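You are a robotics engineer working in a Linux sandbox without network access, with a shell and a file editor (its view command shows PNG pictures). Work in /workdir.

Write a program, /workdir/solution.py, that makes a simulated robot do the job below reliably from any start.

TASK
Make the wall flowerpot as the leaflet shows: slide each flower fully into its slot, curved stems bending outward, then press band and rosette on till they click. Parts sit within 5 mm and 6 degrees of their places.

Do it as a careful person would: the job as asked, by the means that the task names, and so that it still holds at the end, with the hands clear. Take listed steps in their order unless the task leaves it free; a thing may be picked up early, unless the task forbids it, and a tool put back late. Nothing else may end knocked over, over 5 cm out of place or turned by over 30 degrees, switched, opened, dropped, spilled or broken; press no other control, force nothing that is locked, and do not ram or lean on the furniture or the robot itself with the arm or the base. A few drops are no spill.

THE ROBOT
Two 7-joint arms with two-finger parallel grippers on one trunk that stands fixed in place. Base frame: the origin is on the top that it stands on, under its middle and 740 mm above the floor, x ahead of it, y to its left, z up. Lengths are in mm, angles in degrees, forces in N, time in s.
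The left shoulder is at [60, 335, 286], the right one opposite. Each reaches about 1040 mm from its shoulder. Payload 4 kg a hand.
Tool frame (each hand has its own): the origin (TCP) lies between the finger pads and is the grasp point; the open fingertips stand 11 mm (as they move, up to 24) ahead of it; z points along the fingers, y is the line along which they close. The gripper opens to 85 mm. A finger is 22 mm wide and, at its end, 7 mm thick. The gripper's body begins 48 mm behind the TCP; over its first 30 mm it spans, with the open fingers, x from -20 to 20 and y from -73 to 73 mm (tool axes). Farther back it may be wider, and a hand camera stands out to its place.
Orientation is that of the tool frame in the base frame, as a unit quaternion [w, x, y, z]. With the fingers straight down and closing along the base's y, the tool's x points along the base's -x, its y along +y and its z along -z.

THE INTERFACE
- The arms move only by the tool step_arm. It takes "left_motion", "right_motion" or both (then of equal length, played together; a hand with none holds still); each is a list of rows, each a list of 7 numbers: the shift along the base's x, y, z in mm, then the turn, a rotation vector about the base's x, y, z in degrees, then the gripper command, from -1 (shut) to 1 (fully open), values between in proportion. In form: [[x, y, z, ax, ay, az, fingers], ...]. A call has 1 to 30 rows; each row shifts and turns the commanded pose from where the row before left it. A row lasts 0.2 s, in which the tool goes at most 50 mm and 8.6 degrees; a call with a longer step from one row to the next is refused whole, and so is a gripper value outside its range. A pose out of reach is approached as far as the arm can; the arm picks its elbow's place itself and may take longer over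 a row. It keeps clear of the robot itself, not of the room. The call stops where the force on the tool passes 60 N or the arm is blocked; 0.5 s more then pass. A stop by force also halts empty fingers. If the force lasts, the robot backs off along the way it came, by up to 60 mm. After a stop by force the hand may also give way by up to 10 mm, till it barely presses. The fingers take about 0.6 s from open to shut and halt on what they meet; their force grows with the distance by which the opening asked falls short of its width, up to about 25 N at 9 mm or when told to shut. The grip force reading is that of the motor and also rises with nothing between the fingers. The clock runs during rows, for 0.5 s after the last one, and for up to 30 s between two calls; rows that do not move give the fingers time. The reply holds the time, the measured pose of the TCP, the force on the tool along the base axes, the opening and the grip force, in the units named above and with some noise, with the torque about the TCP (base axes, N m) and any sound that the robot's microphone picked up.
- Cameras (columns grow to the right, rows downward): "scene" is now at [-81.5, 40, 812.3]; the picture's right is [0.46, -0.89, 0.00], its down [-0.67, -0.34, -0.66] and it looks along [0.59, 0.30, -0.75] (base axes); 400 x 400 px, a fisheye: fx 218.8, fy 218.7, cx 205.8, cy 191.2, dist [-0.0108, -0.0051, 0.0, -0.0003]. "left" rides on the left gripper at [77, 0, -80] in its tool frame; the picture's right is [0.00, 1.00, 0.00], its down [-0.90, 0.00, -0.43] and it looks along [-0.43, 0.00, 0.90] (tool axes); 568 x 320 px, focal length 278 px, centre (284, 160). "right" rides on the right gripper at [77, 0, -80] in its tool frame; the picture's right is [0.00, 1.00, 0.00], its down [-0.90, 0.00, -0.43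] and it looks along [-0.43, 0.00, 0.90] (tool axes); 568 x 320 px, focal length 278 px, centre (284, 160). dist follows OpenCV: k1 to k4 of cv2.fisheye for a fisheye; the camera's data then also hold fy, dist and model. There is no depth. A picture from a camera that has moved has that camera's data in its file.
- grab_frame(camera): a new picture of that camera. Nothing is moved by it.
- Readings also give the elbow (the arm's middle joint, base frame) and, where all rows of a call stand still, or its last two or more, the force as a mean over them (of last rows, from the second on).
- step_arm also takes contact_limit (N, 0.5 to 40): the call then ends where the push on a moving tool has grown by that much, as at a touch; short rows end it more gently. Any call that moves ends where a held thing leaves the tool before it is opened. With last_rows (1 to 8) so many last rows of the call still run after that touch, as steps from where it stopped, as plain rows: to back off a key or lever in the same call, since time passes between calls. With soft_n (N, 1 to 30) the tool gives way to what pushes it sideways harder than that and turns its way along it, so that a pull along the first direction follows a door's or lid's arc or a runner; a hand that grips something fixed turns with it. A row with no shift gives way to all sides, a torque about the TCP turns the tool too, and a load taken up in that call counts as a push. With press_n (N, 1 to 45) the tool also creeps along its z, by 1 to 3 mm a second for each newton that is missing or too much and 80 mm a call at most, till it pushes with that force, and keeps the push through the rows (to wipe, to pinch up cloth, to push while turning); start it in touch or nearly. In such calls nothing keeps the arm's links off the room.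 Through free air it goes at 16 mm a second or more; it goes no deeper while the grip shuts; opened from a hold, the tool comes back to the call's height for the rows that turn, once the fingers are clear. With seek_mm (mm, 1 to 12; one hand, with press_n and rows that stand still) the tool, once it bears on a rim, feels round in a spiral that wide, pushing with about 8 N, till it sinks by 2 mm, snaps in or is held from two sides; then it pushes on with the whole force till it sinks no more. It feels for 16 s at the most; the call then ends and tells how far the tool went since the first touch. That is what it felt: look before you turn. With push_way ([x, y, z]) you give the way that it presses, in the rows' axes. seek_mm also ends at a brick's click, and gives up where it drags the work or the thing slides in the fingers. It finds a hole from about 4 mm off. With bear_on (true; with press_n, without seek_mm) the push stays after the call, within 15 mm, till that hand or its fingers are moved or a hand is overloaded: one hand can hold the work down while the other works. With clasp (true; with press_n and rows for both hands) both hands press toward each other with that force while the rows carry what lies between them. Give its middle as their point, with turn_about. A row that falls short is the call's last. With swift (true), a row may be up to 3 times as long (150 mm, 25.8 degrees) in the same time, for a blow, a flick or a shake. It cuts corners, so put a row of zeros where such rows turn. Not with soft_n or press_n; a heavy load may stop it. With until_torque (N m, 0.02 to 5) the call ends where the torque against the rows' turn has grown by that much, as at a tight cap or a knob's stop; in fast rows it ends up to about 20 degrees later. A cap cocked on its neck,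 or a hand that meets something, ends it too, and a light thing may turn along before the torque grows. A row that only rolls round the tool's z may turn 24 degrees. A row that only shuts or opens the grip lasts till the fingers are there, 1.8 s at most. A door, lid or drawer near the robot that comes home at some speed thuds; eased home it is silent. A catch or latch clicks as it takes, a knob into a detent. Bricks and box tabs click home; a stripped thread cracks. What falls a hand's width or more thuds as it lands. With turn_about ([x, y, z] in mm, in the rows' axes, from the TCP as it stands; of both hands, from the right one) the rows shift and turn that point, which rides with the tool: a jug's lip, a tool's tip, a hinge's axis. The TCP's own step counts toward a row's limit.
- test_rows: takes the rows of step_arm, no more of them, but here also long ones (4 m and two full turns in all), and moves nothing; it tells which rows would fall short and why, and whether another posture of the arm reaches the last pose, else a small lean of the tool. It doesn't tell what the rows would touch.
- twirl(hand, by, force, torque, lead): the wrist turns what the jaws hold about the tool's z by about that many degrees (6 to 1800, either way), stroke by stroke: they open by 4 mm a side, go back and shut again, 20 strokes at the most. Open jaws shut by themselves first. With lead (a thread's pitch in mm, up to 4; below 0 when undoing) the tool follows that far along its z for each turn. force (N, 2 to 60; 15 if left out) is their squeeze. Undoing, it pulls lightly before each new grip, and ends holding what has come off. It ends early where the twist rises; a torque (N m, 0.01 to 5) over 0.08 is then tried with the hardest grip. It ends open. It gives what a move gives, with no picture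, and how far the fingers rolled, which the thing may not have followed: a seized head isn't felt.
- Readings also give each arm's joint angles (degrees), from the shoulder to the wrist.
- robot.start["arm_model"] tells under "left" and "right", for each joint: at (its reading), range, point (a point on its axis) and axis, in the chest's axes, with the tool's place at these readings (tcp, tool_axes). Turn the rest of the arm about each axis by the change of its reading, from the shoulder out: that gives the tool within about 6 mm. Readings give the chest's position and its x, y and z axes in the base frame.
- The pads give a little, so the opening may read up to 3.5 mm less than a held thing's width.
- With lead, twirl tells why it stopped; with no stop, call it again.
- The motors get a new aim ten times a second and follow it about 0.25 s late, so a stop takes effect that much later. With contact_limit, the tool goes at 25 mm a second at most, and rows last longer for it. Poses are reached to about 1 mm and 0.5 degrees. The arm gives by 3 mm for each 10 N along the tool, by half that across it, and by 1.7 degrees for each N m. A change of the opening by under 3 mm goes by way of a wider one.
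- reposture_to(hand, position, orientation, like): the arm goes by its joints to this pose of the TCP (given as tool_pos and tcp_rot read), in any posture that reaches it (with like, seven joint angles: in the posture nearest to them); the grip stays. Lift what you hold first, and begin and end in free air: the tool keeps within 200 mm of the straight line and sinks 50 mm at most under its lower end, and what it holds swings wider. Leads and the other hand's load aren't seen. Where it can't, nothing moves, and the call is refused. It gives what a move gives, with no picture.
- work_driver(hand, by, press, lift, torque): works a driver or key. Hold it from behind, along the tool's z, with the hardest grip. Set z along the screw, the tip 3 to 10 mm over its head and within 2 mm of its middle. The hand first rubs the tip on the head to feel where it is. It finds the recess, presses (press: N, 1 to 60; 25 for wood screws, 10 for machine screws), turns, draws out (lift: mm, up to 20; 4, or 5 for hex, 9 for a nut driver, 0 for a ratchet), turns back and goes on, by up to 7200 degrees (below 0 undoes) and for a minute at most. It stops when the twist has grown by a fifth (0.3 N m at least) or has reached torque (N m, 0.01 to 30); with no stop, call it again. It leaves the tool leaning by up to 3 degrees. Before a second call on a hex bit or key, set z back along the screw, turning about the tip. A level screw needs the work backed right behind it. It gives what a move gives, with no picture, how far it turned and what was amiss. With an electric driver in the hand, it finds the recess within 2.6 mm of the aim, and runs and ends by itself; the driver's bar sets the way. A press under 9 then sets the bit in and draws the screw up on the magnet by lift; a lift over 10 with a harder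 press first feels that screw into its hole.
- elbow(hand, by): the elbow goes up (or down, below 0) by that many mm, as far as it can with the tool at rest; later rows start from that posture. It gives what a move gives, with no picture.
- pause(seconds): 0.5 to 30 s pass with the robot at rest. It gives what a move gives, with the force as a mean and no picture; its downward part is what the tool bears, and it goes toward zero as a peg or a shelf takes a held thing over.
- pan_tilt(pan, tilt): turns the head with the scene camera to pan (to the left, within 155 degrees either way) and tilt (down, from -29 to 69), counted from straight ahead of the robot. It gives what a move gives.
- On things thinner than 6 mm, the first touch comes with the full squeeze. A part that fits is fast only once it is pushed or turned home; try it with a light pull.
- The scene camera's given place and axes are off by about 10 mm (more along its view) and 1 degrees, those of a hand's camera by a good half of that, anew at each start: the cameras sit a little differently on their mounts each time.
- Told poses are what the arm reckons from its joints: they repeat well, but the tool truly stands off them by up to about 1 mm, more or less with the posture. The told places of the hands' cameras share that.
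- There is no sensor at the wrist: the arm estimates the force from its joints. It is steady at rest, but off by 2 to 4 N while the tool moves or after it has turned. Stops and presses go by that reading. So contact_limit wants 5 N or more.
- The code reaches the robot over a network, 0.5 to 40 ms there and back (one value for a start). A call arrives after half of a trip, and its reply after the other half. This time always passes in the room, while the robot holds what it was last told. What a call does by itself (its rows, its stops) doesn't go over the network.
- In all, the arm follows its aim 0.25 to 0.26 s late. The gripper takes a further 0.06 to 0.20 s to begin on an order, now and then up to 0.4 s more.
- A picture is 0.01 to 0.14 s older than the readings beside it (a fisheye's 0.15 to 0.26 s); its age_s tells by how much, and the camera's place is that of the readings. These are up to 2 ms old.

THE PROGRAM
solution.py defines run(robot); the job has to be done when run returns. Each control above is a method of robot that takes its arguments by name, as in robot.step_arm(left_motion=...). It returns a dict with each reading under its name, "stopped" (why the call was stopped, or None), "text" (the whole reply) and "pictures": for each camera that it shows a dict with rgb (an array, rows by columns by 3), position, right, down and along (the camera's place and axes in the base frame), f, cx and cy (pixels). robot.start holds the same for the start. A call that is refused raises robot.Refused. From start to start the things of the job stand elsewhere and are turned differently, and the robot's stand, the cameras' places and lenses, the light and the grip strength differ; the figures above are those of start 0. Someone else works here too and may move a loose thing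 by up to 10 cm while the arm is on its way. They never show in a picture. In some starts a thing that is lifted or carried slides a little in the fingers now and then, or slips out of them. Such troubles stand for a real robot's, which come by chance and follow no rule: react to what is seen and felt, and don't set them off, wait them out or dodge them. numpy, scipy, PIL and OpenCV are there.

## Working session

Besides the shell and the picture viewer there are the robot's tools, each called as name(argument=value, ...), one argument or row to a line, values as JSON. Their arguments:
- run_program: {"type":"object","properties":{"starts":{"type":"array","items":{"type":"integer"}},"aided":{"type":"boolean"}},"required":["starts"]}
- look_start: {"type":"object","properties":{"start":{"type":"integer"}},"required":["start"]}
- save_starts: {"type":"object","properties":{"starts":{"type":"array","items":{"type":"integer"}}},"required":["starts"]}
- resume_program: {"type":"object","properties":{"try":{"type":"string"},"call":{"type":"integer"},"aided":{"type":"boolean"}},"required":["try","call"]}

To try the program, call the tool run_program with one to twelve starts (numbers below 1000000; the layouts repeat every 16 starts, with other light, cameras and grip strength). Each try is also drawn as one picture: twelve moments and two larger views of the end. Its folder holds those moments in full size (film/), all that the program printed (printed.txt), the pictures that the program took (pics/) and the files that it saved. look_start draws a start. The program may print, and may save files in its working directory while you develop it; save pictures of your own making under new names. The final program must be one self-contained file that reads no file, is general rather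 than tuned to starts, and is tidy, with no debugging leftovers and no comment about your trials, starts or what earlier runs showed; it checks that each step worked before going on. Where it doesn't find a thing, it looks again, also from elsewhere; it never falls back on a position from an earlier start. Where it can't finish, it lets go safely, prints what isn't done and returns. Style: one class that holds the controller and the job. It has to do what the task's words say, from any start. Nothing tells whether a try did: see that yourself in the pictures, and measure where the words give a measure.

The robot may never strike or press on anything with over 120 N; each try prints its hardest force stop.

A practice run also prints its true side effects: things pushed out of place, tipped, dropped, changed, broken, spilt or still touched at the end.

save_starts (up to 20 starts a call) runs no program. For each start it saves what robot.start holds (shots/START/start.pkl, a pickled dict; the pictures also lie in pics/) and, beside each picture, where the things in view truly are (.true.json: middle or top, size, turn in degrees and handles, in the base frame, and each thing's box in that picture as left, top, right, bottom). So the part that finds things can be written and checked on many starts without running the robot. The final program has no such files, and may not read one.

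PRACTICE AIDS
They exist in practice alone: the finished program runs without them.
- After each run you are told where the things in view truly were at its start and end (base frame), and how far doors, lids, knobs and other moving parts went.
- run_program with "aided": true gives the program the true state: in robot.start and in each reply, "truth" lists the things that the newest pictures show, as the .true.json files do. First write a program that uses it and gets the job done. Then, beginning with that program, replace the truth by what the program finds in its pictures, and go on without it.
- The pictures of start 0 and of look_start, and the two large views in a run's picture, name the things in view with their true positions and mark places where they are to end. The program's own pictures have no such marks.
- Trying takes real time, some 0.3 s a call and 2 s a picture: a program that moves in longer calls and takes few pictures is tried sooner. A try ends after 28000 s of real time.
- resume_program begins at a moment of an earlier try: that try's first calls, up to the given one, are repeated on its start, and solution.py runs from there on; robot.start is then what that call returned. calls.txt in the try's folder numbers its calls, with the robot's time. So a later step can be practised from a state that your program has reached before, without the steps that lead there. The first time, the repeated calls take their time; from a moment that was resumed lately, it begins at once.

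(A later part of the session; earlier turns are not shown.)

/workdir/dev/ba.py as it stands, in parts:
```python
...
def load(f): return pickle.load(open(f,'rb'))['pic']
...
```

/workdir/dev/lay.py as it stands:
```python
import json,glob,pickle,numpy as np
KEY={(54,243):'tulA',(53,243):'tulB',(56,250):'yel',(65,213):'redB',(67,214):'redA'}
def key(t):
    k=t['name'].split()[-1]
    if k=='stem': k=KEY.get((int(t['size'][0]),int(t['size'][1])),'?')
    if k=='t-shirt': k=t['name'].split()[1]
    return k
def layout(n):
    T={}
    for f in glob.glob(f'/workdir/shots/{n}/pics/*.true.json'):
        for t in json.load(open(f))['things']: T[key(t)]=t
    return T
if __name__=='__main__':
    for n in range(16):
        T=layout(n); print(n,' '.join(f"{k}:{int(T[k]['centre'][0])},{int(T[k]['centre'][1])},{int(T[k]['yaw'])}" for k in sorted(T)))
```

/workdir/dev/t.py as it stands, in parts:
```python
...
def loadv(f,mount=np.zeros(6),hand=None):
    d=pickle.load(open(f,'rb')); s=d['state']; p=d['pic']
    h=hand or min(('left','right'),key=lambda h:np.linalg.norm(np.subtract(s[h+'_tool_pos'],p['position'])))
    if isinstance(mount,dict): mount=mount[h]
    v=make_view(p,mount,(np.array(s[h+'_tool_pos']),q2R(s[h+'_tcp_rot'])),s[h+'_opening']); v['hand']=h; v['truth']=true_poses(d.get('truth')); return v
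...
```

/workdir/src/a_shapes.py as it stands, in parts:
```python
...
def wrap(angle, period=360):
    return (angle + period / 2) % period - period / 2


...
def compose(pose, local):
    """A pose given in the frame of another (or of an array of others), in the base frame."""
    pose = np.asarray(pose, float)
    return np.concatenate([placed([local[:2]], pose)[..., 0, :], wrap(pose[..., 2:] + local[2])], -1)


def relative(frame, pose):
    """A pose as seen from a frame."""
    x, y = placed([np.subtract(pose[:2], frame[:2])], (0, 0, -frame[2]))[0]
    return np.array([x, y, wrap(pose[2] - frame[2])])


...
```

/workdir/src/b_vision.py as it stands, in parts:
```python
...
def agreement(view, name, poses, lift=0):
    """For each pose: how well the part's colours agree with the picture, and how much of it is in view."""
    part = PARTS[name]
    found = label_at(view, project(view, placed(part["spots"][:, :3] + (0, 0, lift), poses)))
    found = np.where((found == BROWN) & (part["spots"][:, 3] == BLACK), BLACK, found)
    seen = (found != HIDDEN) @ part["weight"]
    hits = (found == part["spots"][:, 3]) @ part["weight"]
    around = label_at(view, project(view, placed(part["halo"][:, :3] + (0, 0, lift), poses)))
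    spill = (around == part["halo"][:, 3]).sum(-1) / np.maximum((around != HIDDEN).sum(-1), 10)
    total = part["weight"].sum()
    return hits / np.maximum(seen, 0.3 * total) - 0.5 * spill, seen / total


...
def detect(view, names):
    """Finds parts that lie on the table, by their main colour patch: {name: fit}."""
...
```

```bash
cd /workdir; python dev/lay.py; cat dev/ba.py; ls shots/0 shots/0/pics; cat shots/0/pics/000_scene.true.json | head -120
```

```text
0 band:190,-67,123 blue:306,-319,89 flowerpot:338,402,-101 redA:177,194,78 rosette:303,-6,7 tulA:255,77,91 tulB:265,688,93 white:301,-325,91 yel:219,803,84
1 band:184,115,-52 blue:306,-119,89 flowerpot:204,542,-11 redA:250,381,72 redB:223,710,115 rosette:411,514,-143 tulA:303,250,86 tulB:253,888,88 white:301,-125,91 yel:306,999,85
2 band:287,-286,72 flowerpot:347,164,81 redA:246,-9,98 redB:322,332,85 rosette:195,150,-37 tulA:301,-102,89 tulB:278,445,85 yel:201,546,99
3 band:230,37,-124 blue:256,-169,89 flowerpot:285,534,161 redA:264,316,92 redB:279,686,-86 rosette:66,608,-113 tulA:247,195,102 tulB:200,848,74 white:251,-175,91 yel:222,972,86
4 band:350,-220,-178 flowerpot:231,140,-92 redA:301,-71,90 redB:442,340,167 rosette:393,142,34 tulA:230,-152,90 tulB:223,449,66 yel:221,605,91
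5 band:159,-45,146 blue:256,-269,89 flowerpot:267,480,-176 redA:137,223,88 redB:177,629,77 rosette:307,353,-146 tulA:162,111,93 tulB:239,751,101 white:251,-275,91 yel:155,872,88
6 band:240,52,-166 blue:256,-169,89 flowerpot:281,504,-4 leaflet:-67,628,94 redA:262,342,85 redB:273,637,98 rosette:98,553,134 tulA:158,238,-90 tulB:253,834,96 white:251,-175,91 yel:151,947,82
7 band:226,113,114 blue:306,-119,89 flowerpot:366,558,94 redA:278,387,95 redB:288,777,92 rosette:221,611,-129 tulA:260,294,86 tulB:245,876,91 white:301,-125,91 yel:263,987,96
8 band:150,20,-61 blue:306,-219,89 flowerpot:190,640,24 redA:359,384,63 redB:373,617,173 tulA:235,181,103 tulB:258,790,93 white:301,-225,91 yel:273,916,83
9 band:319,97,145 blue:306,-119,89 flowerpot:320,559,55 redA:265,347,-89 redB:262,737,90 tulA:276,256,88 tulB:218,864,89 white:301,-125,91 yel:193,989,84
10 band:248,-309,150 flowerpot:314,205,14 redA:278,-22,101 redB:256,350,91 rosette:104,209,-71 tulA:267,-159,97 tulB:273,451,97 yel:258,555,93
11 band:278,-22,99 blue:256,-269,89 flowerpot:267,359,175 redA:250,234,93 redB:298,560,107 rosette:136,-15,-121 tulA:127,140,96 tulB:108,611,168 white:251,-275,91 yel:243,810,77
12 band:254,-155,-135 flowerpot:302,321,-92 redA:137,123,70 redB:146,515,99 rosette:155,287,-21 tulA:228,-5,88 tulB:260,638,85 yel:118,732,89
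13 band:379,103,116 blue:306,-119,89 flowerpot:298,605,-10 redA:242,397,105 redB:273,753,78 rosette:387,384,112 tulA:284,252,95 tulB:239,886,77 white:301,-125,91 yel:323,1015,98
14 band:296,-9,151 blue:306,-219,89 flowerpot:233,456,-87 redA:290,302,90 redB:390,532,165 rosette:374,194,165 tulA:134,154,67 tulB:209,731,68 white:301,-225,91 yel:184,906,69
15 band:336,144,179 blue:306,-119,89 flowerpot:284,580,-113 redA:311,324,89 redB:280,776,92 rosette:376,422,25 tulA:232,237,92 tulB:254,861,88 white:301,-125,91 yel:269,979,69
import sys; sys.path.insert(0,'/workdir/dev')
from xlib import *
from scipy.optimize import least_squares
from scipy.ndimage import map_coordinates
def load(f): return pickle.load(open(f,'rb'))['pic']
def camera(pic,cal):
    C=np.array([pic['right'],pic['down'],pic['along']]).T
    C=Rot.from_matrix(C).as_matrix()
    return np.array(pic['position'])+C@cal[:3], C@Rot.from_rotvec(cal[3:6],degrees=True).as_matrix(), pic['f']*(1+cal[6]/100), pic['cx']+cal[7],pic['cy']+cal[8],cal[9]
def proj(cam,P):
    q=(P-cam[0])@cam[1]; x=q[:,:2]/q[:,2:]; x=x*(1+cam[5]*(x**2).sum(1,keepdims=True))
    return x*cam[2]+[cam[3]-.5,cam[4]-.5]
def back(cam,uv,z):
    x=(np.atleast_2d(uv)-[cam[3]-.5,cam[4]-.5])/cam[2]; x0=x
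    for _ in range(5): x=x0/(1+cam[5]*(x**2).sum(1,keepdims=True))
    d=np.c_[x,np.ones(len(x))]@cam[1].T
    return cam[0]+d*((z-cam[0][2])/d[:,2:])
def rect(pic,cal,pose,z,xr,yr,s=4):
    X,Y=np.meshgrid(np.arange(xr[0],xr[1],1/s),np.arange(yr[1],yr[0],-1/s))
    P=np.c_[X.ravel(),Y.ravel(),np.full(X.size,z)]@Rz(pose[2]).T+[pose[0],pose[1],0]
    uv=proj(camera(pic,cal),P).astype(np.float32)
    return cv2.remap(pic['rgb'],uv[:,0].reshape(X.shape),uv[:,1].reshape(X.shape),cv2.INTER_CUBIC)
np.set_printoptions(suppress=True,linewidth=200)
if __name__=='__main__':
    pics=[load(f'/workdir/runs/005_start2/c{k:02d}.pkl') for k in range(14)]
    def corners(g): return np.array([[-g[0],g[2],g[4]],[-g[1],g[3],g[4]],[g[1],g[3],g[4]],[g[0],g[2],g[4]]])
    def world(v,k):
        q=v[10:13] if k<6 else v[17:20]
        return corners([v[13],v[14],v[15]-57.5,-57.5,v[16]])@Rz(q[2]).T+[q[0],q[1],0]
    v=np.array([-6,1,-3,0,-.5,-.5,0,0,0,0]+[347,164,81,98,65,103,26.,296,99,78])
    for it,rad in enumerate((16,10,5,3,3)):
        obs=[]
        for k,p in enumerate(pics):
            if k==6: continue
            im=p['rgb'].astype(float); red=np.clip((im[...,0]-im[...,1:].max(2)),0,None)
            uv=proj(camera(p,v),world(v,k))
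            for e in range(4):
                a,b=uv[e],uv[(e+1)%4]; t=(b-a)/np.linalg.norm(b-a); n=np.array([t[1],-t[0]])
                if n@(a-uv.mean(0))<0: n=-n
                for u in np.linspace(.05,.95,30):
                    c=a+(b-a)*u; ss=np.arange(-rad-3,rad+3,.25); L=c+ss[:,None]*n
                    if L.min()<1 or L[:,0].max()>566 or L[:,1].max()>318: continue
                    pr=map_coordinates(red,L[:,::-1].T,order=1); hi=np.median(pr[:8])
                    if hi<80: continue
                    i=np.argmax(pr<hi/2)
                    if i<4 or i>len(ss)-10: continue
                    if map_coordinates(im[...,1],L[i+8:i+9,::-1].T,order=1)[0]<45 or pr[i+8]>25: continue
                    obs.append((k,e,*(c+n*(ss[i-1]+.25*(pr[i-1]-hi/2)/(pr[i-1]-pr[i])))))
        obs=np.array(obs)
        def res(v,free):
            r=np.zeros(len(obs))
            for k,p in enumerate(pics):
                cam=camera(p,v); W=world(v,k)
                for e in range(4):
                    m=(obs[:,0]==k)&(obs[:,1]==e)
                    if not m.any(): continue
                    q=back(cam,obs[m,2:],v[16]); t=W[(e+1)%4]-W[e]; t/=np.linalg.norm(t)
                    r[m]=(q-W[e])@[t[1],-t[0],0]
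            return np.r_[r,v[6:10]*free,(v[16]-26)*.01]
        s=least_squares(res,v,args=(np.array([30,30,30,3000]) if it<4 else np.array([.1,1,1,1]),),loss='soft_l1',f_scale=.3); v=s.x
        print(len(obs),np.round(v,2),np.median(np.abs(s.fun)))
        if it==3: np.save('/workdir/dev/v2.npy',v)
    for k in range(14): print(k,[np.round(np.median(s.fun[:len(obs)][(obs[:,0]==k)&(obs[:,1]==e)]),2) for e in range(4)])
shots/0:
pics
start.pkl

shots/0/pics:
000_left.json
000_left.png
000_left.true.json
000_right.json
000_right.png
000_right.true.json
000_scene.json
000_scene.png
000_scene.true.json
{"time_s": 0.0, "things": [{"name": "slotted flowerpot", "centre": [338.0, 402.0, 19.0], "size": [204.0, 115.0, 38.0], "yaw": -101.0, "tilt": 0, "foot_top_z": [0.0, 38.0], "box": [157, 199, 203, 237]}, {"name": "tulip stem", "centre": [255.0, 77.0, 11.0], "size": [54.0, 243.0, 22.0], "yaw": 91.0, "tilt": 0, "foot_top_z": [0.0, 22.0], "box": [222, 239, 247, 295]}, {"name": "aster stem", "centre": [219.0, 803.0, 11.0], "size": [56.0, 250.0, 22.0], "yaw": 84.0, "tilt": 0, "foot_top_z": [0.0, 22.0], "box": [77, 199, 101, 224]}, {"name": "tulip stem", "centre": [265.0, 688.0, 11.0], "size": [53.0, 243.0, 22.0], "yaw": 93.0, "tilt": 0, "foot_top_z": [0.0, 22.0]}, {"name": "aster stem", "centre": [177.0, 194.0, 11.0], "size": [67.0, 214.0, 22.0], "yaw": 78.0, "tilt": 0, "foot_top_z": [0.0, 22.0], "box": [180, 254, 226, 294]}, {"name": "scalloped rim band", "centre": [190.0, -67.0, 6.0], "size": [176.0, 26.0, 12.0], "yaw": 123.0, "tilt": 0, "foot_top_z": [0.0, 12.0], "box": [244, 286, 290, 302]}, {"name": "foam rosette", "centre": [303.0, -6.0, 8.0], "size": [41.0, 39.0, 16.0], "yaw": 7.0, "tilt": 0, "foot_top_z": [0.0, 16.0], "box": [256, 258, 269, 270]}, {"name": "folded white t-shirt",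 "centre": [301.0, -325.0, 30.0], "size": [180.0, 199.0, 20.0], "yaw": 91.0, "tilt": 0, "foot_top_z": [18.0, 43.0], "box": [309, 257, 358, 319]}, {"name": "folded blue t-shirt", "centre": [306.0, -319.0, 10.0], "size": [180.0, 199.0, 20.0], "yaw": 89.0, "tilt": 0, "foot_top_z": [-2.0, 22.0], "box": [305, 259, 346, 318]}]}
```

View /workdir/start0/pics/000_scene.png

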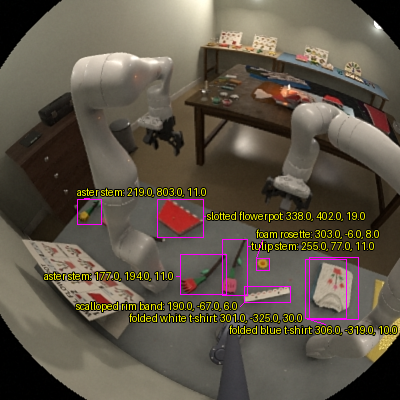

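```bash
cd /workdir; ls runs/005_start2 | head -100 | tr '\n' ' '; cat dev/mont.py; python - <<'E'
import cv2,numpy as np
ims=[cv2.resize(cv2.imread(f'runs/005_start2/s{k:02d}.png'),None,fx=.66,fy=.66,interpolation=cv2.INTER_AREA) for k in range(18)]+[cv2.resize(cv2.imread(f'runs/005_start2/c{k:02d}.png'),None,fx=.66,fy=.66,interpolation=cv2.INTER_AREA) for k in range(8,14)]
for i,m in enumerate(ims): cv2.putText(m,str(i),(3,15),0,.5,(0,255,255))
cv2.imwrite('/tmp/m.png',np.vstack([np.hstack(ims[i:i+4]) for i in range(0,24,4)]))
E
```

```text
c00.pkl c00.png c01.pkl c01.png c02.pkl c02.png c03.pkl c03.png c04.pkl c04.png c05.pkl c05.png c06.pkl c06.png c07.pkl c07.png c08.pkl c08.png c09.pkl c09.png c10.pkl c10.png c11.pkl c11.png c12.pkl c12.png c13.pkl c13.png calls.txt film film.png pics printed.txt s00.pkl s00.png s01.pkl s01.png s02.pkl s02.png s03.pkl s03.png s04.pkl s04.png s05.pkl s05.png s06.pkl s06.png s07.pkl s07.png s08.pkl s08.png s09.pkl s09.png s10.pkl s10.png s11.pkl s11.png s12.pkl s12.png s13.pkl s13.png s14.pkl s14.png s15.pkl s15.png s16.pkl s16.png s17.pkl s17.png solution.py import sys
from PIL import Image
# usage: mont.py out cols scale files...
out,cols,sc=sys.argv[1],int(sys.argv[2]),float(sys.argv[3]); fs=sys.argv[4:]
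ims=[Image.open(f).convert('RGB') for f in fs]
w=int(max(i.width for i in ims)*sc); h=int(max(i.height for i in ims)*sc)
W=Image.new('RGB',(w*cols,h*((len(ims)+cols-1)//cols)))
for k,i in enumerate(ims): W.paste(i.resize((int(i.width*sc),int(i.height*sc)),Image.LANCZOS),((k%cols)*w,(k//cols)*h))
W.save(out)
```

View /tmp/m.png

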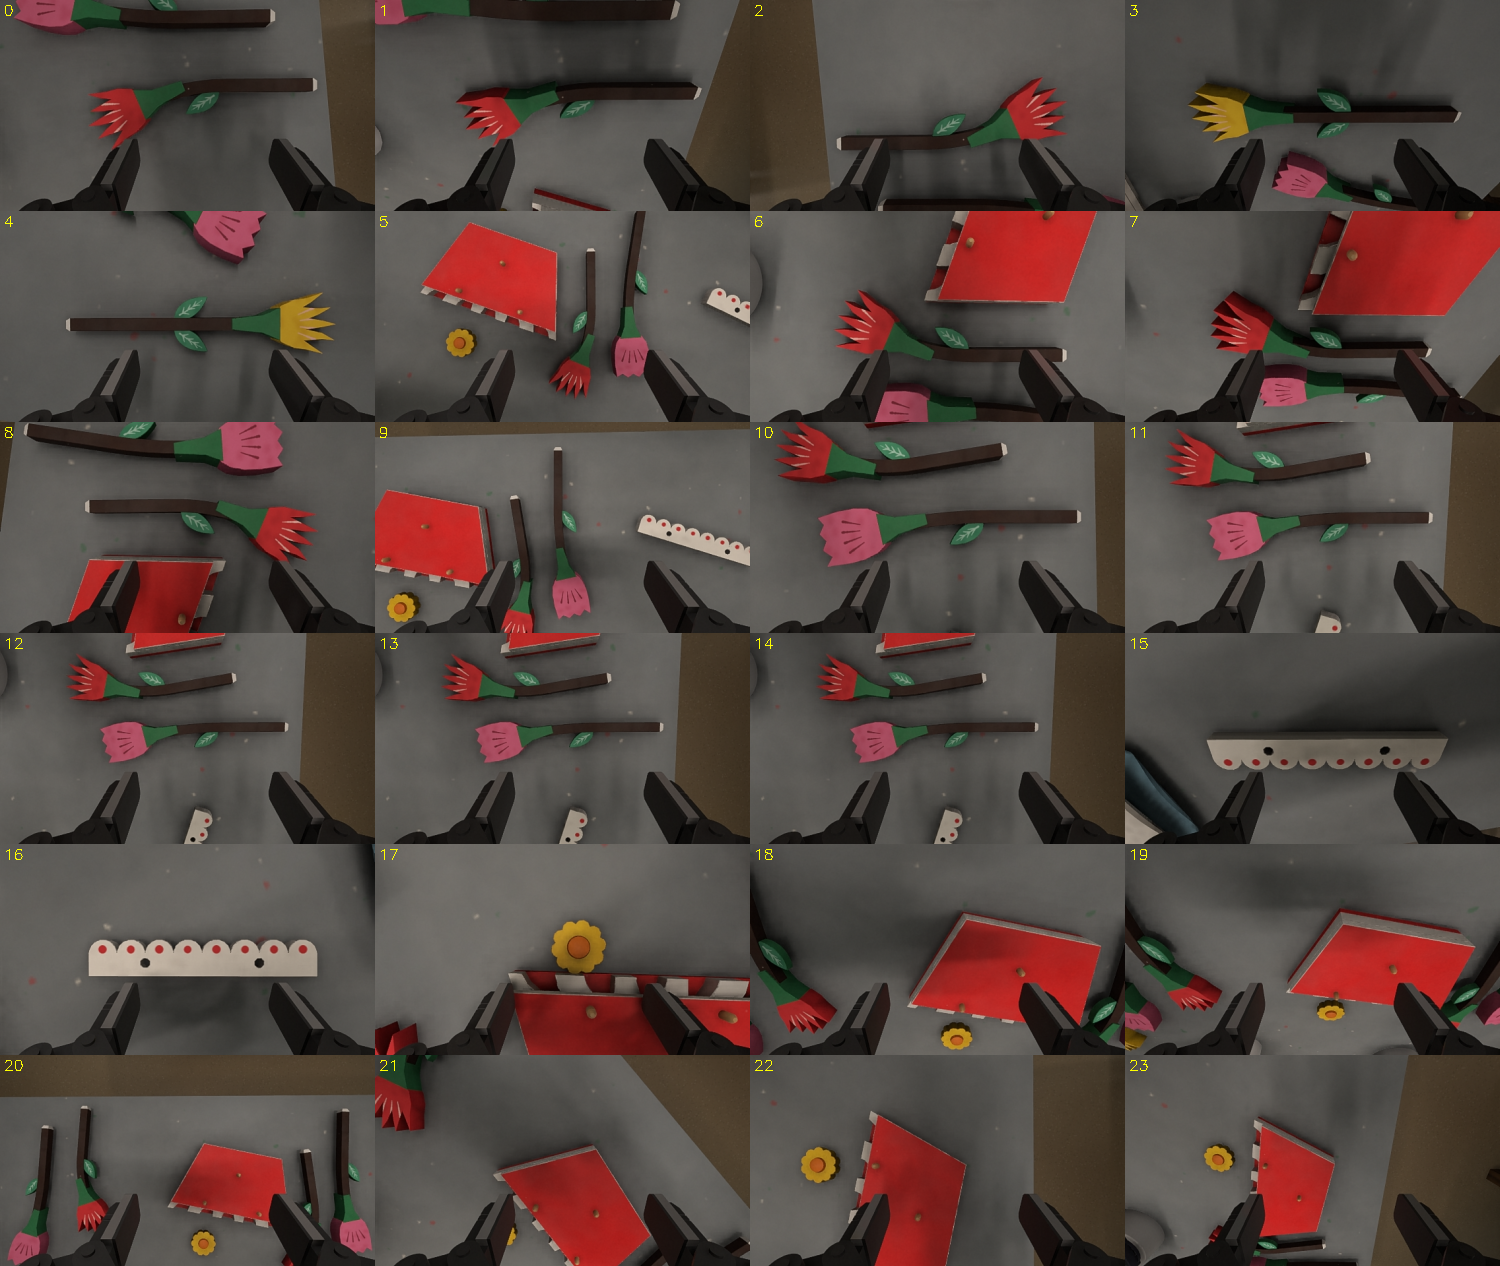

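```bash
cd /workdir; python - <<'E'
import cv2,numpy as np
def crop(f,x,y,w=60,h=40,s=6):
    im=cv2.imread(f'runs/005_start2/{f}.png'); im=(255*(im/255)**.55).astype(np.uint8)
    x=int(np.clip(x-w//2,0,568-w)); y=int(np.clip(y-h//2,0,320-h))
    return cv2.resize(im[y:y+h,x:x+w],None,fx=s,fy=s,interpolation=cv2.INTER_CUBIC)
a=np.hstack([crop('s01',(697-375)/.66,92/.66),crop('s01',(675-375)/.66,10/.66),crop('s03',(1457-1125)/.66,115/.66),crop('s02',(840-750)/.66,143/.66)])
b=crop('s17',380,205,360,90,4)
cv2.imwrite('/tmp/m.png',np.vstack([a,b]))
E
```

```text
(no output)
```

View /tmp/m.png

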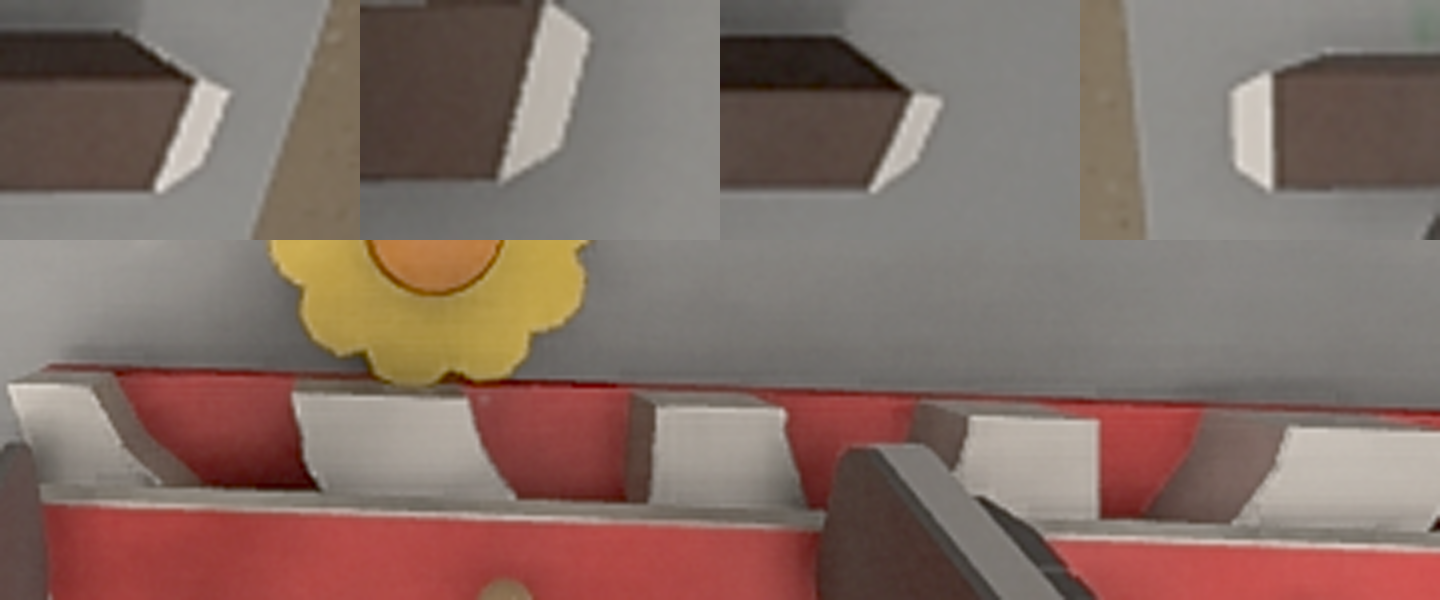

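```bash
cd /workdir; python - <<'E'
import pickle,json
s=pickle.load(open('shots/0/start.pkl','rb'))
print(s.keys()); print(json.dumps(s['arm_model'])[:2500]); print(s['text'][:1500] if 'text' in s else '')
E
cat runs/011_start2/calls.txt | head -30; grep -n "still pressing" -B6 -A6 runs/01[01]_start2/printed.txt | cut -c1-300 | head -50
```

```text
dict_keys(['stopped', 'text', 'clock', 'left_tool_pos', 'left_tcp_rot', 'left_wrist_force', 'left_torque', 'left_opening', 'left_grip_force', 'left_joint angles', 'left_elbow', 'right_tool_pos', 'right_tcp_rot', 'right_wrist_force', 'right_torque', 'right_opening', 'right_grip_force', 'right_joint angles', 'right_elbow', 'chest position', 'chest axes', 'head pan, tilt', 'pictures', 'arm_model'])
{"left": {"at": [-2.95, 11.14, 21.75, 94.12, -4.31, 75.46, -154.62], "range": [[-175.0, 175.0], [-126.0, 126.0], [-175.0, 175.0], [2.0, 145.0], [-175.0, 175.0], [-117.0, 117.0], [-175.0, 175.0]], "point": [[60.0, 330.0, -128.3], [59.7, 335.4, 0.0], [100.0, 343.8, 206.5], [143.2, 340.1, 412.4], [328.1, 420.9, 360.0], [420.9, 464.7, 333.5], [421.3, 464.5, 166.1]], "axis": [[0.0, 0.0, -1.0], [-0.0514, 0.9987, 0.0], [0.1929, 0.0099, 0.9812], [-0.4109, 0.9089, 0.0716], [0.8749, 0.4152, -0.2495], [-0.429, 0.9033, -0.0013], [0.0021, -0.0004, -1.0]], "slides": [false, false, false, false, false, false, false], "tcp": [421.6, 464.4, 24.0], "tool_axes": [[-1.0, -0.0005, -0.0021], [-0.0005, 1.0, -0.0004], [0.0021, -0.0004, -1.0]]}, "right": {"at": [47.13, 23.04, -0.54, 81.57, 0.25, 75.39, 132.29], "range": [[-175.0, 175.0], [-126.0, 126.0], [-175.0, 175.0], [2.0, 145.0], [-175.0, 175.0], [-117.0, 117.0], [-175.0, 175.0]], "point": [[60.0, -330.0, -128.3], [63.9, -333.7, 0.0], [124.6, -277.6, 193.6], [175.9, -213.0, 387.3], [307.0, -59.6, 334.7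], [375.9, 16.3, 308.0], [375.8, 16.4, 140.5]], "axis": [[0.0, 0.0, 1.0], [-0.7329, 0.6804, 0.0], [-0.2663, -0.2868, -0.9202], [-0.7388, 0.6739, 0.0037], [-0.6515, -0.7155, 0.2522], [-0.7395, 0.6731, -0.0005], [-0.0003, 0.0004, 1.0]], "slides": [false, false, false, false, false, false, false], "tcp": [375.9, 16.3, -1.5], "tool_axes": [[-1.0, 0.0003, -0.0003], [0.0003, 1.0, -0.0004], [0.0003, -0.0004, -1.0]]}}
clock: 0.0
left_tool_pos: [421.3, 464.7, 309.7]
left_tcp_rot: [0.001, -0.001, 1.0, 0.0]
left_wrist_force: [0.0, 0.0, 0.0]
left_torque: [0.0, 0.0, 0.0]
left_opening: 85.3
left_grip_force: 0.0
left_joint angles: [-2.9, 11.1, 21.8, 94.1, -4.3, 75.5, -154.6]
left_elbow: [142.9, 339.8, 698.0]
right_tool_pos: [375.8, 16.4, 284.2]
right_tcp_rot: [0.0, 0.0, 1.0, 0.0]
right_wrist_force: [0.0, 0.0, 0.0]
right_torque: [0.0, 0.0, 0.0]
right_opening: 85.3
right_grip_force: 0.1
right_joint angles: [47.1, 23.0, -0.5, 81.6, 0.2, 75.4, 132.3]
right_elbow: [175.8, -212.9, 673.0]
chest position: [0.2, 0.1, 285.8]
chest axes: [[1.0, 0.0004, 0.0], [-0.0004, 1.0, 0.0], [0.0, 0.0, 1.0]]
head pan, tilt: [27.0, 48.7]
1 6.6 s reposture_to
2 17.5 s reposture_to
3 17.5 s grab_frame
4 23.1 s reposture_to
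5 24.2 s step_arm
6 25.1 s step_arm
7 26.8 s step_arm
8 26.8 s grab_frame
9 27.7 s step_arm
10 30.8 s reposture_to
11 31.7 s step_arm
12 32.6 s step_arm
13 33.9 s step_arm
14 33.9 s grab_frame
15 38.0 s reposture_to
16 38.0 s grab_frame
17 40.0 s reposture_to
18 41.1 s step_arm
19 41.1 s grab_frame
20 42.1 s step_arm
21 43.2 s step_arm
22 44.1 s step_arm
23 46.0 s reposture_to
24 46.0 s grab_frame
25 49.2 s reposture_to
26 49.2 s grab_frame
27 50.8 s reposture_to
28 52.1 s step_arm
29 52.2 s grab_frame
30 53.1 s step_arm
runs/011_start2/printed.txt-15-left t 70.6 p [397.3, 153.0, 44.7] q [-0.009, 0.973, -0.079, -0.216] F [-0.9, -2.8, 15.6] T [-0.2, 0.29, -0.09] op 51.6 gf 3.8 J [16.4, 48.0, -9.5, 93.8, -0.1, 62.6, -15.0] stop None []
runs/011_start2/printed.txt-16-clock: 70.6
runs/011_start2/printed.txt-17-left_tool_pos: [397.3, 153.0, 44.7]
runs/011_start2/printed.txt-18-left_tcp_rot: [-0.009, 0.973, -0.079, -0.216]
runs/011_start2/printed.txt-19-left_wrist_force: [-0.9, -2.8, 15.6]
runs/011_start2/printed.txt-20-left_mean force: [-0.3, -2.56, 12.33]
runs/011_start2/printed.txt:21:left_still pressing with: 15
runs/011_start2/printed.txt-22-left_torque: [-0.2, 0.29, -0.09]
runs/011_start2/printed.txt-23-left_opening: 51.6
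runs/011_start2/printed.txt-24-left_grip_force: 3.8
runs/011_start2/printed.txt-25-left_joint angles: [16.4, 48.0, -9.5, 93.8, -0.1, 62.6, -15.0]
runs/011_start2/printed.txt-26-left_elbow: [360.8, 247.1, 568.0]
runs/011_start2/printed.txt-27-right_tool_pos: [259.4, 136.8, 82.7]
```

```bash
cd /workdir; cat > src/c_arms.py <<'E'


# ---------------------------------------------------------------- the arms
# A stance of a hand is (x, y, heading, z, lean) of its TCP. The fingers close across the heading,
# the camera sits behind them, and a positive lean tips the wrist toward the heading.

SIDE = {"left": 1, "right": -1}
OTHER_HAND = {"left": "right", "right": "left"}
UPPER_ARM, FOREARM, WRIST_TO_TCP = 420.8, 314.3, 309.5
HAND_BALLS = np.array([(0, 0, 0, 20), (0, 40, -30, 22), (0, -40, -30, 22), (0, 48, -65, 26), (0, -48, -65, 26),
                       (0, 0, -70, 32), (80, 0, -88, 32), (45, 0, -115, 30), (0, 0, -120, 44), (0, 0, -180, 48),
                       (0, 0, -245, 52), (0, 0, -310, 55)], float)
LINK_BALLS = 14
COLUMNS = np.array([(60, 335, 50), (60, -335, 50), (0, 0, 55)], float)


def shoulder(hand):
    return np.array([60, 335 * SIDE[hand], 286.0])


def position(stances):
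    return np.asarray(stances, float)[..., [0, 1, 3]]


def tool_axes(stances):
    heading, lean = np.radians(np.asarray(stances, float)[..., 2]), np.radians(np.asarray(stances, float)[..., 4])
    y = np.stack([-np.sin(heading), np.cos(heading), 0 * lean], -1)
    z = -np.stack([np.sin(lean) * np.cos(heading), np.sin(lean) * np.sin(heading), np.cos(lean)], -1)
    return np.stack([np.cross(y, z), y, z], -1)


def stance_at(pose, local):
    """A stance given in the frame of a part (or of an array of poses), in the base frame."""
    flat = compose(pose, local[:3])
    return np.concatenate([flat, np.broadcast_to(local[3:], flat.shape[:-1] + (2,))], -1)


def raised(stances, by):
    return stances + np.array([0, 0, 0, by, 0])


def unit(vectors):
    return vectors / np.maximum(np.linalg.norm(vectors, axis=-1, keepdims=True), 1e-9)


def turn_between(a, b, axis):
    return np.degrees(np.arctan2((np.cross(a, b) * axis).sum(-1), (a * b).sum(-1)))


def posture(hand, stances):
    """Joint angles with the elbow straight up, whether they are well in range, and the elbow's place."""
    axes = tool_axes(stances)
    wrist = position(stances) - WRIST_TO_TCP * axes[..., 2] - shoulder(hand)
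    span, azimuth = np.linalg.norm(wrist, axis=-1), np.arctan2(wrist[..., 1], wrist[..., 0])
    outward = np.stack([np.cos(azimuth), np.sin(azimuth), 0 * span], -1)
    hinge = np.cross((0, 0, 1), outward)
    pitch = (np.arccos(wrist[..., 2] / span)
             - np.arccos(np.clip((UPPER_ARM ** 2 + span ** 2 - FOREARM ** 2) / (2 * UPPER_ARM * span), -1, 1)))
    upper = np.sin(pitch)[..., None] * outward + np.cos(pitch)[..., None] * (0, 0, 1)
    fore = unit(wrist - UPPER_ARM * upper)
    bend = unit(np.cross(fore, axes[..., 2]))
    side = SIDE[hand]
    joints = np.stack([-side * np.degrees(azimuth), np.degrees(pitch), 0 * span, turn_between(upper, fore, hinge),
                       side * turn_between(hinge, bend, fore), turn_between(fore, axes[..., 2], bend),
                       side * turn_between(bend, -axes[..., 1], axes[..., 2])], -1)
    fine = ((span > 258) & (span < 715) & (np.hypot(wrist[..., 0], wrist[..., 1]) > 200)
            & (np.abs(joints[..., [0, 4, 5, 6]]) < (125, 60, 112, 165)).all(-1) & (joints[..., 5] > 20))
    return joints, fine, shoulder(hand) + UPPER_ARM * upper


def arm_balls(hand, stances):
    """Balls (centre, radius) that cover the hand, and then the forearm and the upper arm."""
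    in_hand = position(stances)[..., None, :] + HAND_BALLS[:, :3] @ np.swapaxes(tool_axes(stances), -1, -2)
    elbow = posture(hand, stances)[2][..., None, :]
    share = np.linspace(0, 1, LINK_BALLS // 2)[:, None]
    centres = np.concatenate([in_hand, elbow + share * (in_hand[..., -1:, :] - elbow),
                              elbow + share * (shoulder(hand) - elbow)], -2)
    radii = np.r_[HAND_BALLS[:, 3], np.full(LINK_BALLS, 56)]
    return np.concatenate([centres, np.broadcast_to(radii[:, None], centres.shape[:-1] + (1,))], -1)


def gap_between(balls, others):
    apart = np.linalg.norm(balls[..., :, None, :3] - others[..., None, :, :3], axis=-1)
    return (apart - balls[..., :, None, 3] - others[..., None, :, 3]).min((-1, -2))


def rest(hand):
    """Where a hand waits, off to its own side."""
    return np.array([290, 690 * SIDE[hand], 180 + 57 * SIDE[hand], 300, 0.0])
E
python - <<'E'
exec(open('/workdir/dev/t.py').read())
s=pickle.load(open('shots/0/start.pkl','rb'))
def fk(h,q):
    m=s['arm_model'][h]; R=np.eye(3); t=np.zeros(3)
    for j in range(7):
        Q=Rotation.from_rotvec(np.array(m['axis'][j])*(q[j]-m['at'][j]),degrees=True).as_matrix(); p=np.array(m['point'][j])
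        t=t+R@(p-Q@p); R=R@Q
    return R@m['tcp']+t+s['chest position'], R@np.array(m['tool_axes']).T
for h in SIDE:
  for st in [(300,100,30,28,0),(300,100,120,28,25),(200,0,-100,60,-30),(400,50,10,200,20),rest(h)]:
    q,ok,e=posture(h,st); p,R=fk(h,q); print(h,q.round(),ok,(p-position(st)).round(1),Rotation.from_matrix(R@tool_axes(st).T).as_rotvec(degrees=True).round(1))
print(arm_balls('left',np.array([rest('left')]*3)).shape)
E
```

```text
left [ 44.  34.   0. 127.   0.  19. 106.] False [-0.7 -5.8 -0.3] [-0. -0.  0.]
left [  35.   38.    0.  150. -160.   32. -174.] False [ 0.  -5.4 -0.3] [0. 0. 0.]
left [  48.   32.    0.  144. -121.   28.   -7.] False [-0.2 -5.7 -0.3] [0. 0. 0.]
left [ 31.  34.   0.  82. -13.  79. 143.] True [-0.4 -6.1 -0.2] [-0. -0.  0.]
left [-57.  16.   0.  88.   0.  75.   0.] True [ 1.3 -5.5 -0.3] [ 0. -0.  0.]
right [ 61.  45.   0.  96.  -0.  39. 149.] True [-1.   5.7 -0.2] [-0.  0.  0.]
right [  72.   56.    0.   78.   20.   65. -144.] True [-1.1  5.5 -0.4] [-0.  0. -0.]
right [71. 48.  0. 92.  5. 70.  6.] True [-1.2  5.5 -0.2] [-0.  0.  0.]
right [ 42.  45.   0.  62. -11.  90. 149.] True [-0.6  6.1 -0.2] [-0.  0.  0.]
right [-57.  16.   0.  88.  -0.  75.   0.] True [ 1.4  5.9 -0.2] [0. 0. 0.]
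(3, 26, 4)
```

```bash
cd /workdir; python - <<'E'
s=open('src/c_arms.py').read()
a=s.index('def posture'); b=s.index('def arm_balls')
s=s[:a]+'''def posture(hand, stances):
    """Joint angles that keep arm and tool in one plane, whether they are well in range, and the elbow's place."""
    axes = tool_axes(stances)
    wrist = position(stances) - WRIST_TO_TCP * axes[..., 2] - shoulder(hand)
    span = np.linalg.norm(wrist, axis=-1, keepdims=True)
    hinge = unit(np.cross(wrist, axes[..., 2]))
    cos = np.clip((UPPER_ARM ** 2 + span ** 2 - FOREARM ** 2) / (2 * UPPER_ARM * span), -1, 1)
    upper = (cos * wrist + np.sqrt(1 - cos ** 2) * np.cross(wrist, hinge)) / span
    fore = unit(wrist - UPPER_ARM * upper)
    forward = np.sign((upper * wrist)[..., :2].sum(-1))
    azimuth = np.arctan2(forward * upper[..., 1], forward * upper[..., 0])
    level = np.stack([-np.sin(azimuth), np.cos(azimuth), 0 * azimuth], -1)
    side = SIDE[hand]
    joints = np.stack([-side * np.degrees(azimuth), forward * np.degrees(np.arccos(upper[..., 2])),
                       side * turn_between(level, hinge, upper), turn_between(upper, fore, hinge), 0 * azimuth,
                       turn_between(fore, axes[..., 2], hinge),
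                       side * turn_between(hinge, -axes[..., 1], axes[..., 2])], -1)
    fine = ((span[..., 0] > 258) & (span[..., 0] < 715) & (np.hypot(wrist[..., 0], wrist[..., 1]) > 230)
            & (np.abs(joints[..., [0, 5, 6]]) < (150, 112, 165)).all(-1))
    return joints, fine, shoulder(hand) + UPPER_ARM * upper


'''+s[b:]
open('src/c_arms.py','w').write(s)
E
cat > /tmp/t2.py <<'E'
exec(open('/workdir/dev/t.py').read())
s=pickle.load(open('shots/0/start.pkl','rb'))
def fk(h,q):
    m=s['arm_model'][h]; R=np.eye(3); t=np.zeros(3)
    for j in range(7):
        Q=Rotation.from_rotvec(np.array(m['axis'][j])*(q[j]-m['at'][j]),degrees=True).as_matrix(); p=np.array(m['point'][j])
        t=t+R@(p-Q@p); R=R@Q
    return R@m['tcp']+t+s['chest position'], R@np.array(m['tool_axes']).T
for h in SIDE:
  for st in [(300,100,30,28,0),(300,100,-120,28,25),(200,0,-100,60,-30),(400,50,10,200,20),(320,335,180,28,0),(370,335,180,420,5),rest(h)]:
    q,ok,e=posture(h,st); p,R=fk(h,q); print(h,q.round(),ok,(p-position(st)).round(1),Rotation.from_matrix(R@tool_axes(st).T).as_rotvec(degrees=True).round(1))
E
python /tmp/t2.py
```

```text
left [ 44.  34.  -0. 127.  -0.  19. 106.] True [-0.7 -5.8 -0.3] [-0. -0.  0.]
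left [  85.   45.   31.  118.   -0.   34. -120.] True [ 1.2 -9.5 -5.1] [-0. -0.  0.]
left [  19.   38.  -40.  144.   -0.  -15. -128.] False [-5.5 -1.2  4.8] [0. 0. 0.]
left [ 16.  36. -26.  82.  -0.  77. 131.] True [-4.2 -3.8  3.1] [-0. -0.  0.]
left [ -0.  31.   0. 141.   0.   8.   0.] True [ 0.2 -6.1 -0.3] [ 0. -0.  0.]
left [ 0. -4.  0. 90. -0. 89.  0.] True [ 0.3 -6.2 -0.2] [-0. -0.  0.]
left [-57.  16.   0.  88.   0.  75.   0.] True [ 1.3 -5.5 -0.3] [ 0. -0.  0.]
right [ 61.  45.  -0.  96.   0.  39. 149.] True [-1.   5.7 -0.2] [-0.  0.  0.]
right [ 62.  40.   1. 122.   0.  -7.  -2.] True [-1.   5.8 -0.4] [-0.  0.  0.]
right [75. 48.  7. 92.  0. 70. 11.] True [-0.8  6.4 -1.4] [-0.  0.  0.]
right [ 34.  46. -17.  62.   0.  90. 142.] True [-2.4  4.2  2.5] [-0.  0.  0.]
right [ 69.  76.  -0.  23.   0.  81. -69.] False [-1.1  5.7 -0.3] [-0.  0.  0.]
right [ 67.  59.   5.   0.   0. 119. -64.] False [-39.4 -85.1 -61.6] [-0.  0.  0.]
right [-57.  16.  -0.  88.  -0.  75.   0.] True [ 1.4  5.9 -0.2] [0. 0. 0.]
```

```bash
cd /workdir; python - <<'E'
s=open('src/b_vision.py').read()
s=s.replace("return hits / np.maximum(seen, 0.3 * total) - 0.5 * spill, seen / total","return hits / (0.8 * seen + 0.2 * total) - 0.5 * spill, seen / total")
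open('src/b_vision.py','w').write(s)
E
cat > /tmp/t3.py <<'E'
exec(open('/workdir/dev/t.py').read())
from lay import layout
rows=[]
for n in range(16):
    d=glob.glob(f'runs/01[23]_start{n}')[0]; V=[loadv(f'{d}/v{k}.pkl') for k in range(6)]
    T={}
    for v in V: T.update(v['truth'])
    best={}
    for k,v in enumerate(V):
        for nm,f in detect(v,list(PARTS)).items():
            e=relative(T[nm],f['pose']); e[2]=wrap(e[2],36) if nm=='rosette' else e[2]
            ok=np.hypot(*e[:2])<22 and abs(e[2])<8
            rows.append((n,k,nm,ok,f['score'],f['seen'],f['spread'],len(f['edges'])))
            if not ok and f['seen']>.6: print('  false',n,k,nm,*np.round([f['score'],f['seen'],f['spread']],2),len(f['edges']),e)
            if ok and f['seen']>.6: best[nm]=max(best.get(nm,0),f['score'])
    print(n,[round(best.get(nm,0),2) for nm in PARTS])
pickle.dump(rows,open('/tmp/rows.pkl','wb'))
E
time python /tmp/t3.py
```

```text
  false 0 3 rosette 0.52 1.0 2.45 28 [519.47 323.58 -10.16]
0 [np.float64(0.95), np.float64(0.89), np.float64(0.97), np.float64(0.91), np.float64(0.92), np.float64(0.9), np.float64(0.89), np.float64(0.97)]
1 [np.float64(0.99), np.float64(0.88), np.float64(0.91), np.float64(0.95), np.float64(0.88), np.float64(0.96), np.float64(0.6), np.float64(1.0)]
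  false 2 3 rosette 0.85 1.0 0.93 82 [-11.76 -12.85 -12.15]
  false 2 5 yellow aster 0.79 1.0 1.05 172 [ 1.24 22.09  0.61]
2 [np.float64(1.0), np.float64(0.92), np.float64(0.9), np.float64(0.92), np.float64(0.92), np.float64(0.91), np.float64(0.7), np.float64(0.97)]
  false 3 1 rosette 0.85 1.0 1.22 80 [ -2.03  -8.15 -11.4 ]
  false 3 4 band 0.33 0.89 1.33 24 [ -4.72 -30.8    0.65]
3 [np.float64(0.99), np.float64(0.82), np.float64(0.92), np.float64(0.92), np.float64(0.93), np.float64(0.95), np.float64(0.63), np.float64(0.86)]
  false 4 3 band 0.33 0.73 inf 7 [-633.47 -465.58 -124.38]
  false 4 5 right tulip 0.85 1.0 0.99 158 [-22.47   8.63   0.83]
  false 4 5 yellow aster 0.76 1.0 1.31 153 [-14.57  19.38   2.09]
4 [np.float64(0.94), np.float64(0.85), np.float64(0.91), np.float64(0.89), np.float64(0.95), np.float64(0.94), np.float64(0.58), np.float64(0.99)]
5 [np.float64(1.0), np.float64(0.88), np.float64(0.95), np.float64(0.95), np.float64(0.91), np.float64(0.9), np.float64(0.6), np.float64(0.97)]
  false 6 0 rosette 0.73 0.91 1.81 32 [ 103.94 -101.47  -10.5 ]
  false 6 4 band 0.34 0.69 3.38 16 [-16.11 -22.62 179.06]
6 [np.float64(0.97), np.float64(0.86), np.float64(0.93), np.float64(0.94), np.float64(0.95), np.float64(0.94), np.float64(0.52), np.float64(0.85)]
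  false 7 0 band 0.34 0.99 inf 9 [ 112.62 -215.06  -70.43]
  false 7 1 rosette 0.86 1.0 1.04 79 [  7.86 -14.27  13.77]
7 [np.float64(0.93), np.float64(0.88), np.float64(0.9), np.float64(0.96), np.float64(0.93), np.float64(0.91), np.float64(0.98), np.float64(0.98)]
  false 8 0 rosette 0.86 1.0 1.0 82 [ 9.06 -0.85 10.15]
8 [np.float64(1.0), np.float64(0.88), np.float64(0.91), np.float64(0.95), np.float64(0.92), np.float64(0.97), np.float64(0.54), np.float64(0.91)]
9 [np.float64(0.98), np.float64(0.79), np.float64(0.91), np.float64(0.95), np.float64(0.96), np.float64(0.92), np.float64(0.74), np.float64(0.91)]
  false 10 2 left aster 0.32 0.99 inf 10 [-148.27  973.26  -31.5 ]
  false 10 2 rosette 0.76 1.0 1.06 84 [-0.71 -4.55 12.33]
10 [np.float64(0.99), np.float64(0.92), np.float64(0.91), np.float64(0.94), np.float64(0.94), np.float64(0.92), np.float64(0.72), np.float64(0.91)]
  false 11 1 rosette 0.92 1.0 0.81 81 [ -1.04   2.6  -11.57]
  false 11 2 rosette 0.98 1.0 0.93 77 [  2.93   2.56 -11.41]
  false 11 4 rosette 0.85 1.0 1.14 83 [  5.66   0.83 -15.48]
11 [np.float64(0.94), np.float64(0.95), np.float64(0.89), np.float64(0.8), np.float64(0.94), np.float64(0.96), np.float64(0.65), np.float64(0.82)]
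  false 12 1 yellow aster 0.65 0.79 4.48 67 [ 10.82 -17.5    9.2 ]
  false 12 5 left aster 0.66 0.96 0.97 123 [ -0.25 -23.88   0.54]
  false 12 5 right tulip 0.83 1.0 0.89 181 [  0.36 -28.35   0.16]
12 [np.float64(0.95), np.float64(0.89), np.float64(0.92), np.float64(0.91), np.float64(0.87), np.float64(0.85), np.float64(0.93), np.float64(0.97)]
  false 13 0 rosette 0.92 1.0 0.87 83 [ 5.9   4.91 13.42]
13 [np.float64(0.99), np.float64(0.86), np.float64(0.91), np.float64(0.94), np.float64(0.96), np.float64(0.89), np.float64(0.97), np.float64(1.0)]
  false 14 0 rosette 0.56 1.0 1.84 36 [-245.31 -512.86   10.53]
14 [np.float64(0.98), np.float64(0.92), np.float64(0.94), np.float64(0.9), np.float64(0.96), np.float64(0.95), np.float64(0.6), np.float64(1.0)]
15 [np.float64(0.99), np.float64(0.89), np.float64(0.91), np.float64(0.95), np.float64(0.92), np.float64(0.98), np.float64(0.94), np.float64(0.98)]
real	0m20.081s
user	0m26.753s
sys	0m0.675s
```

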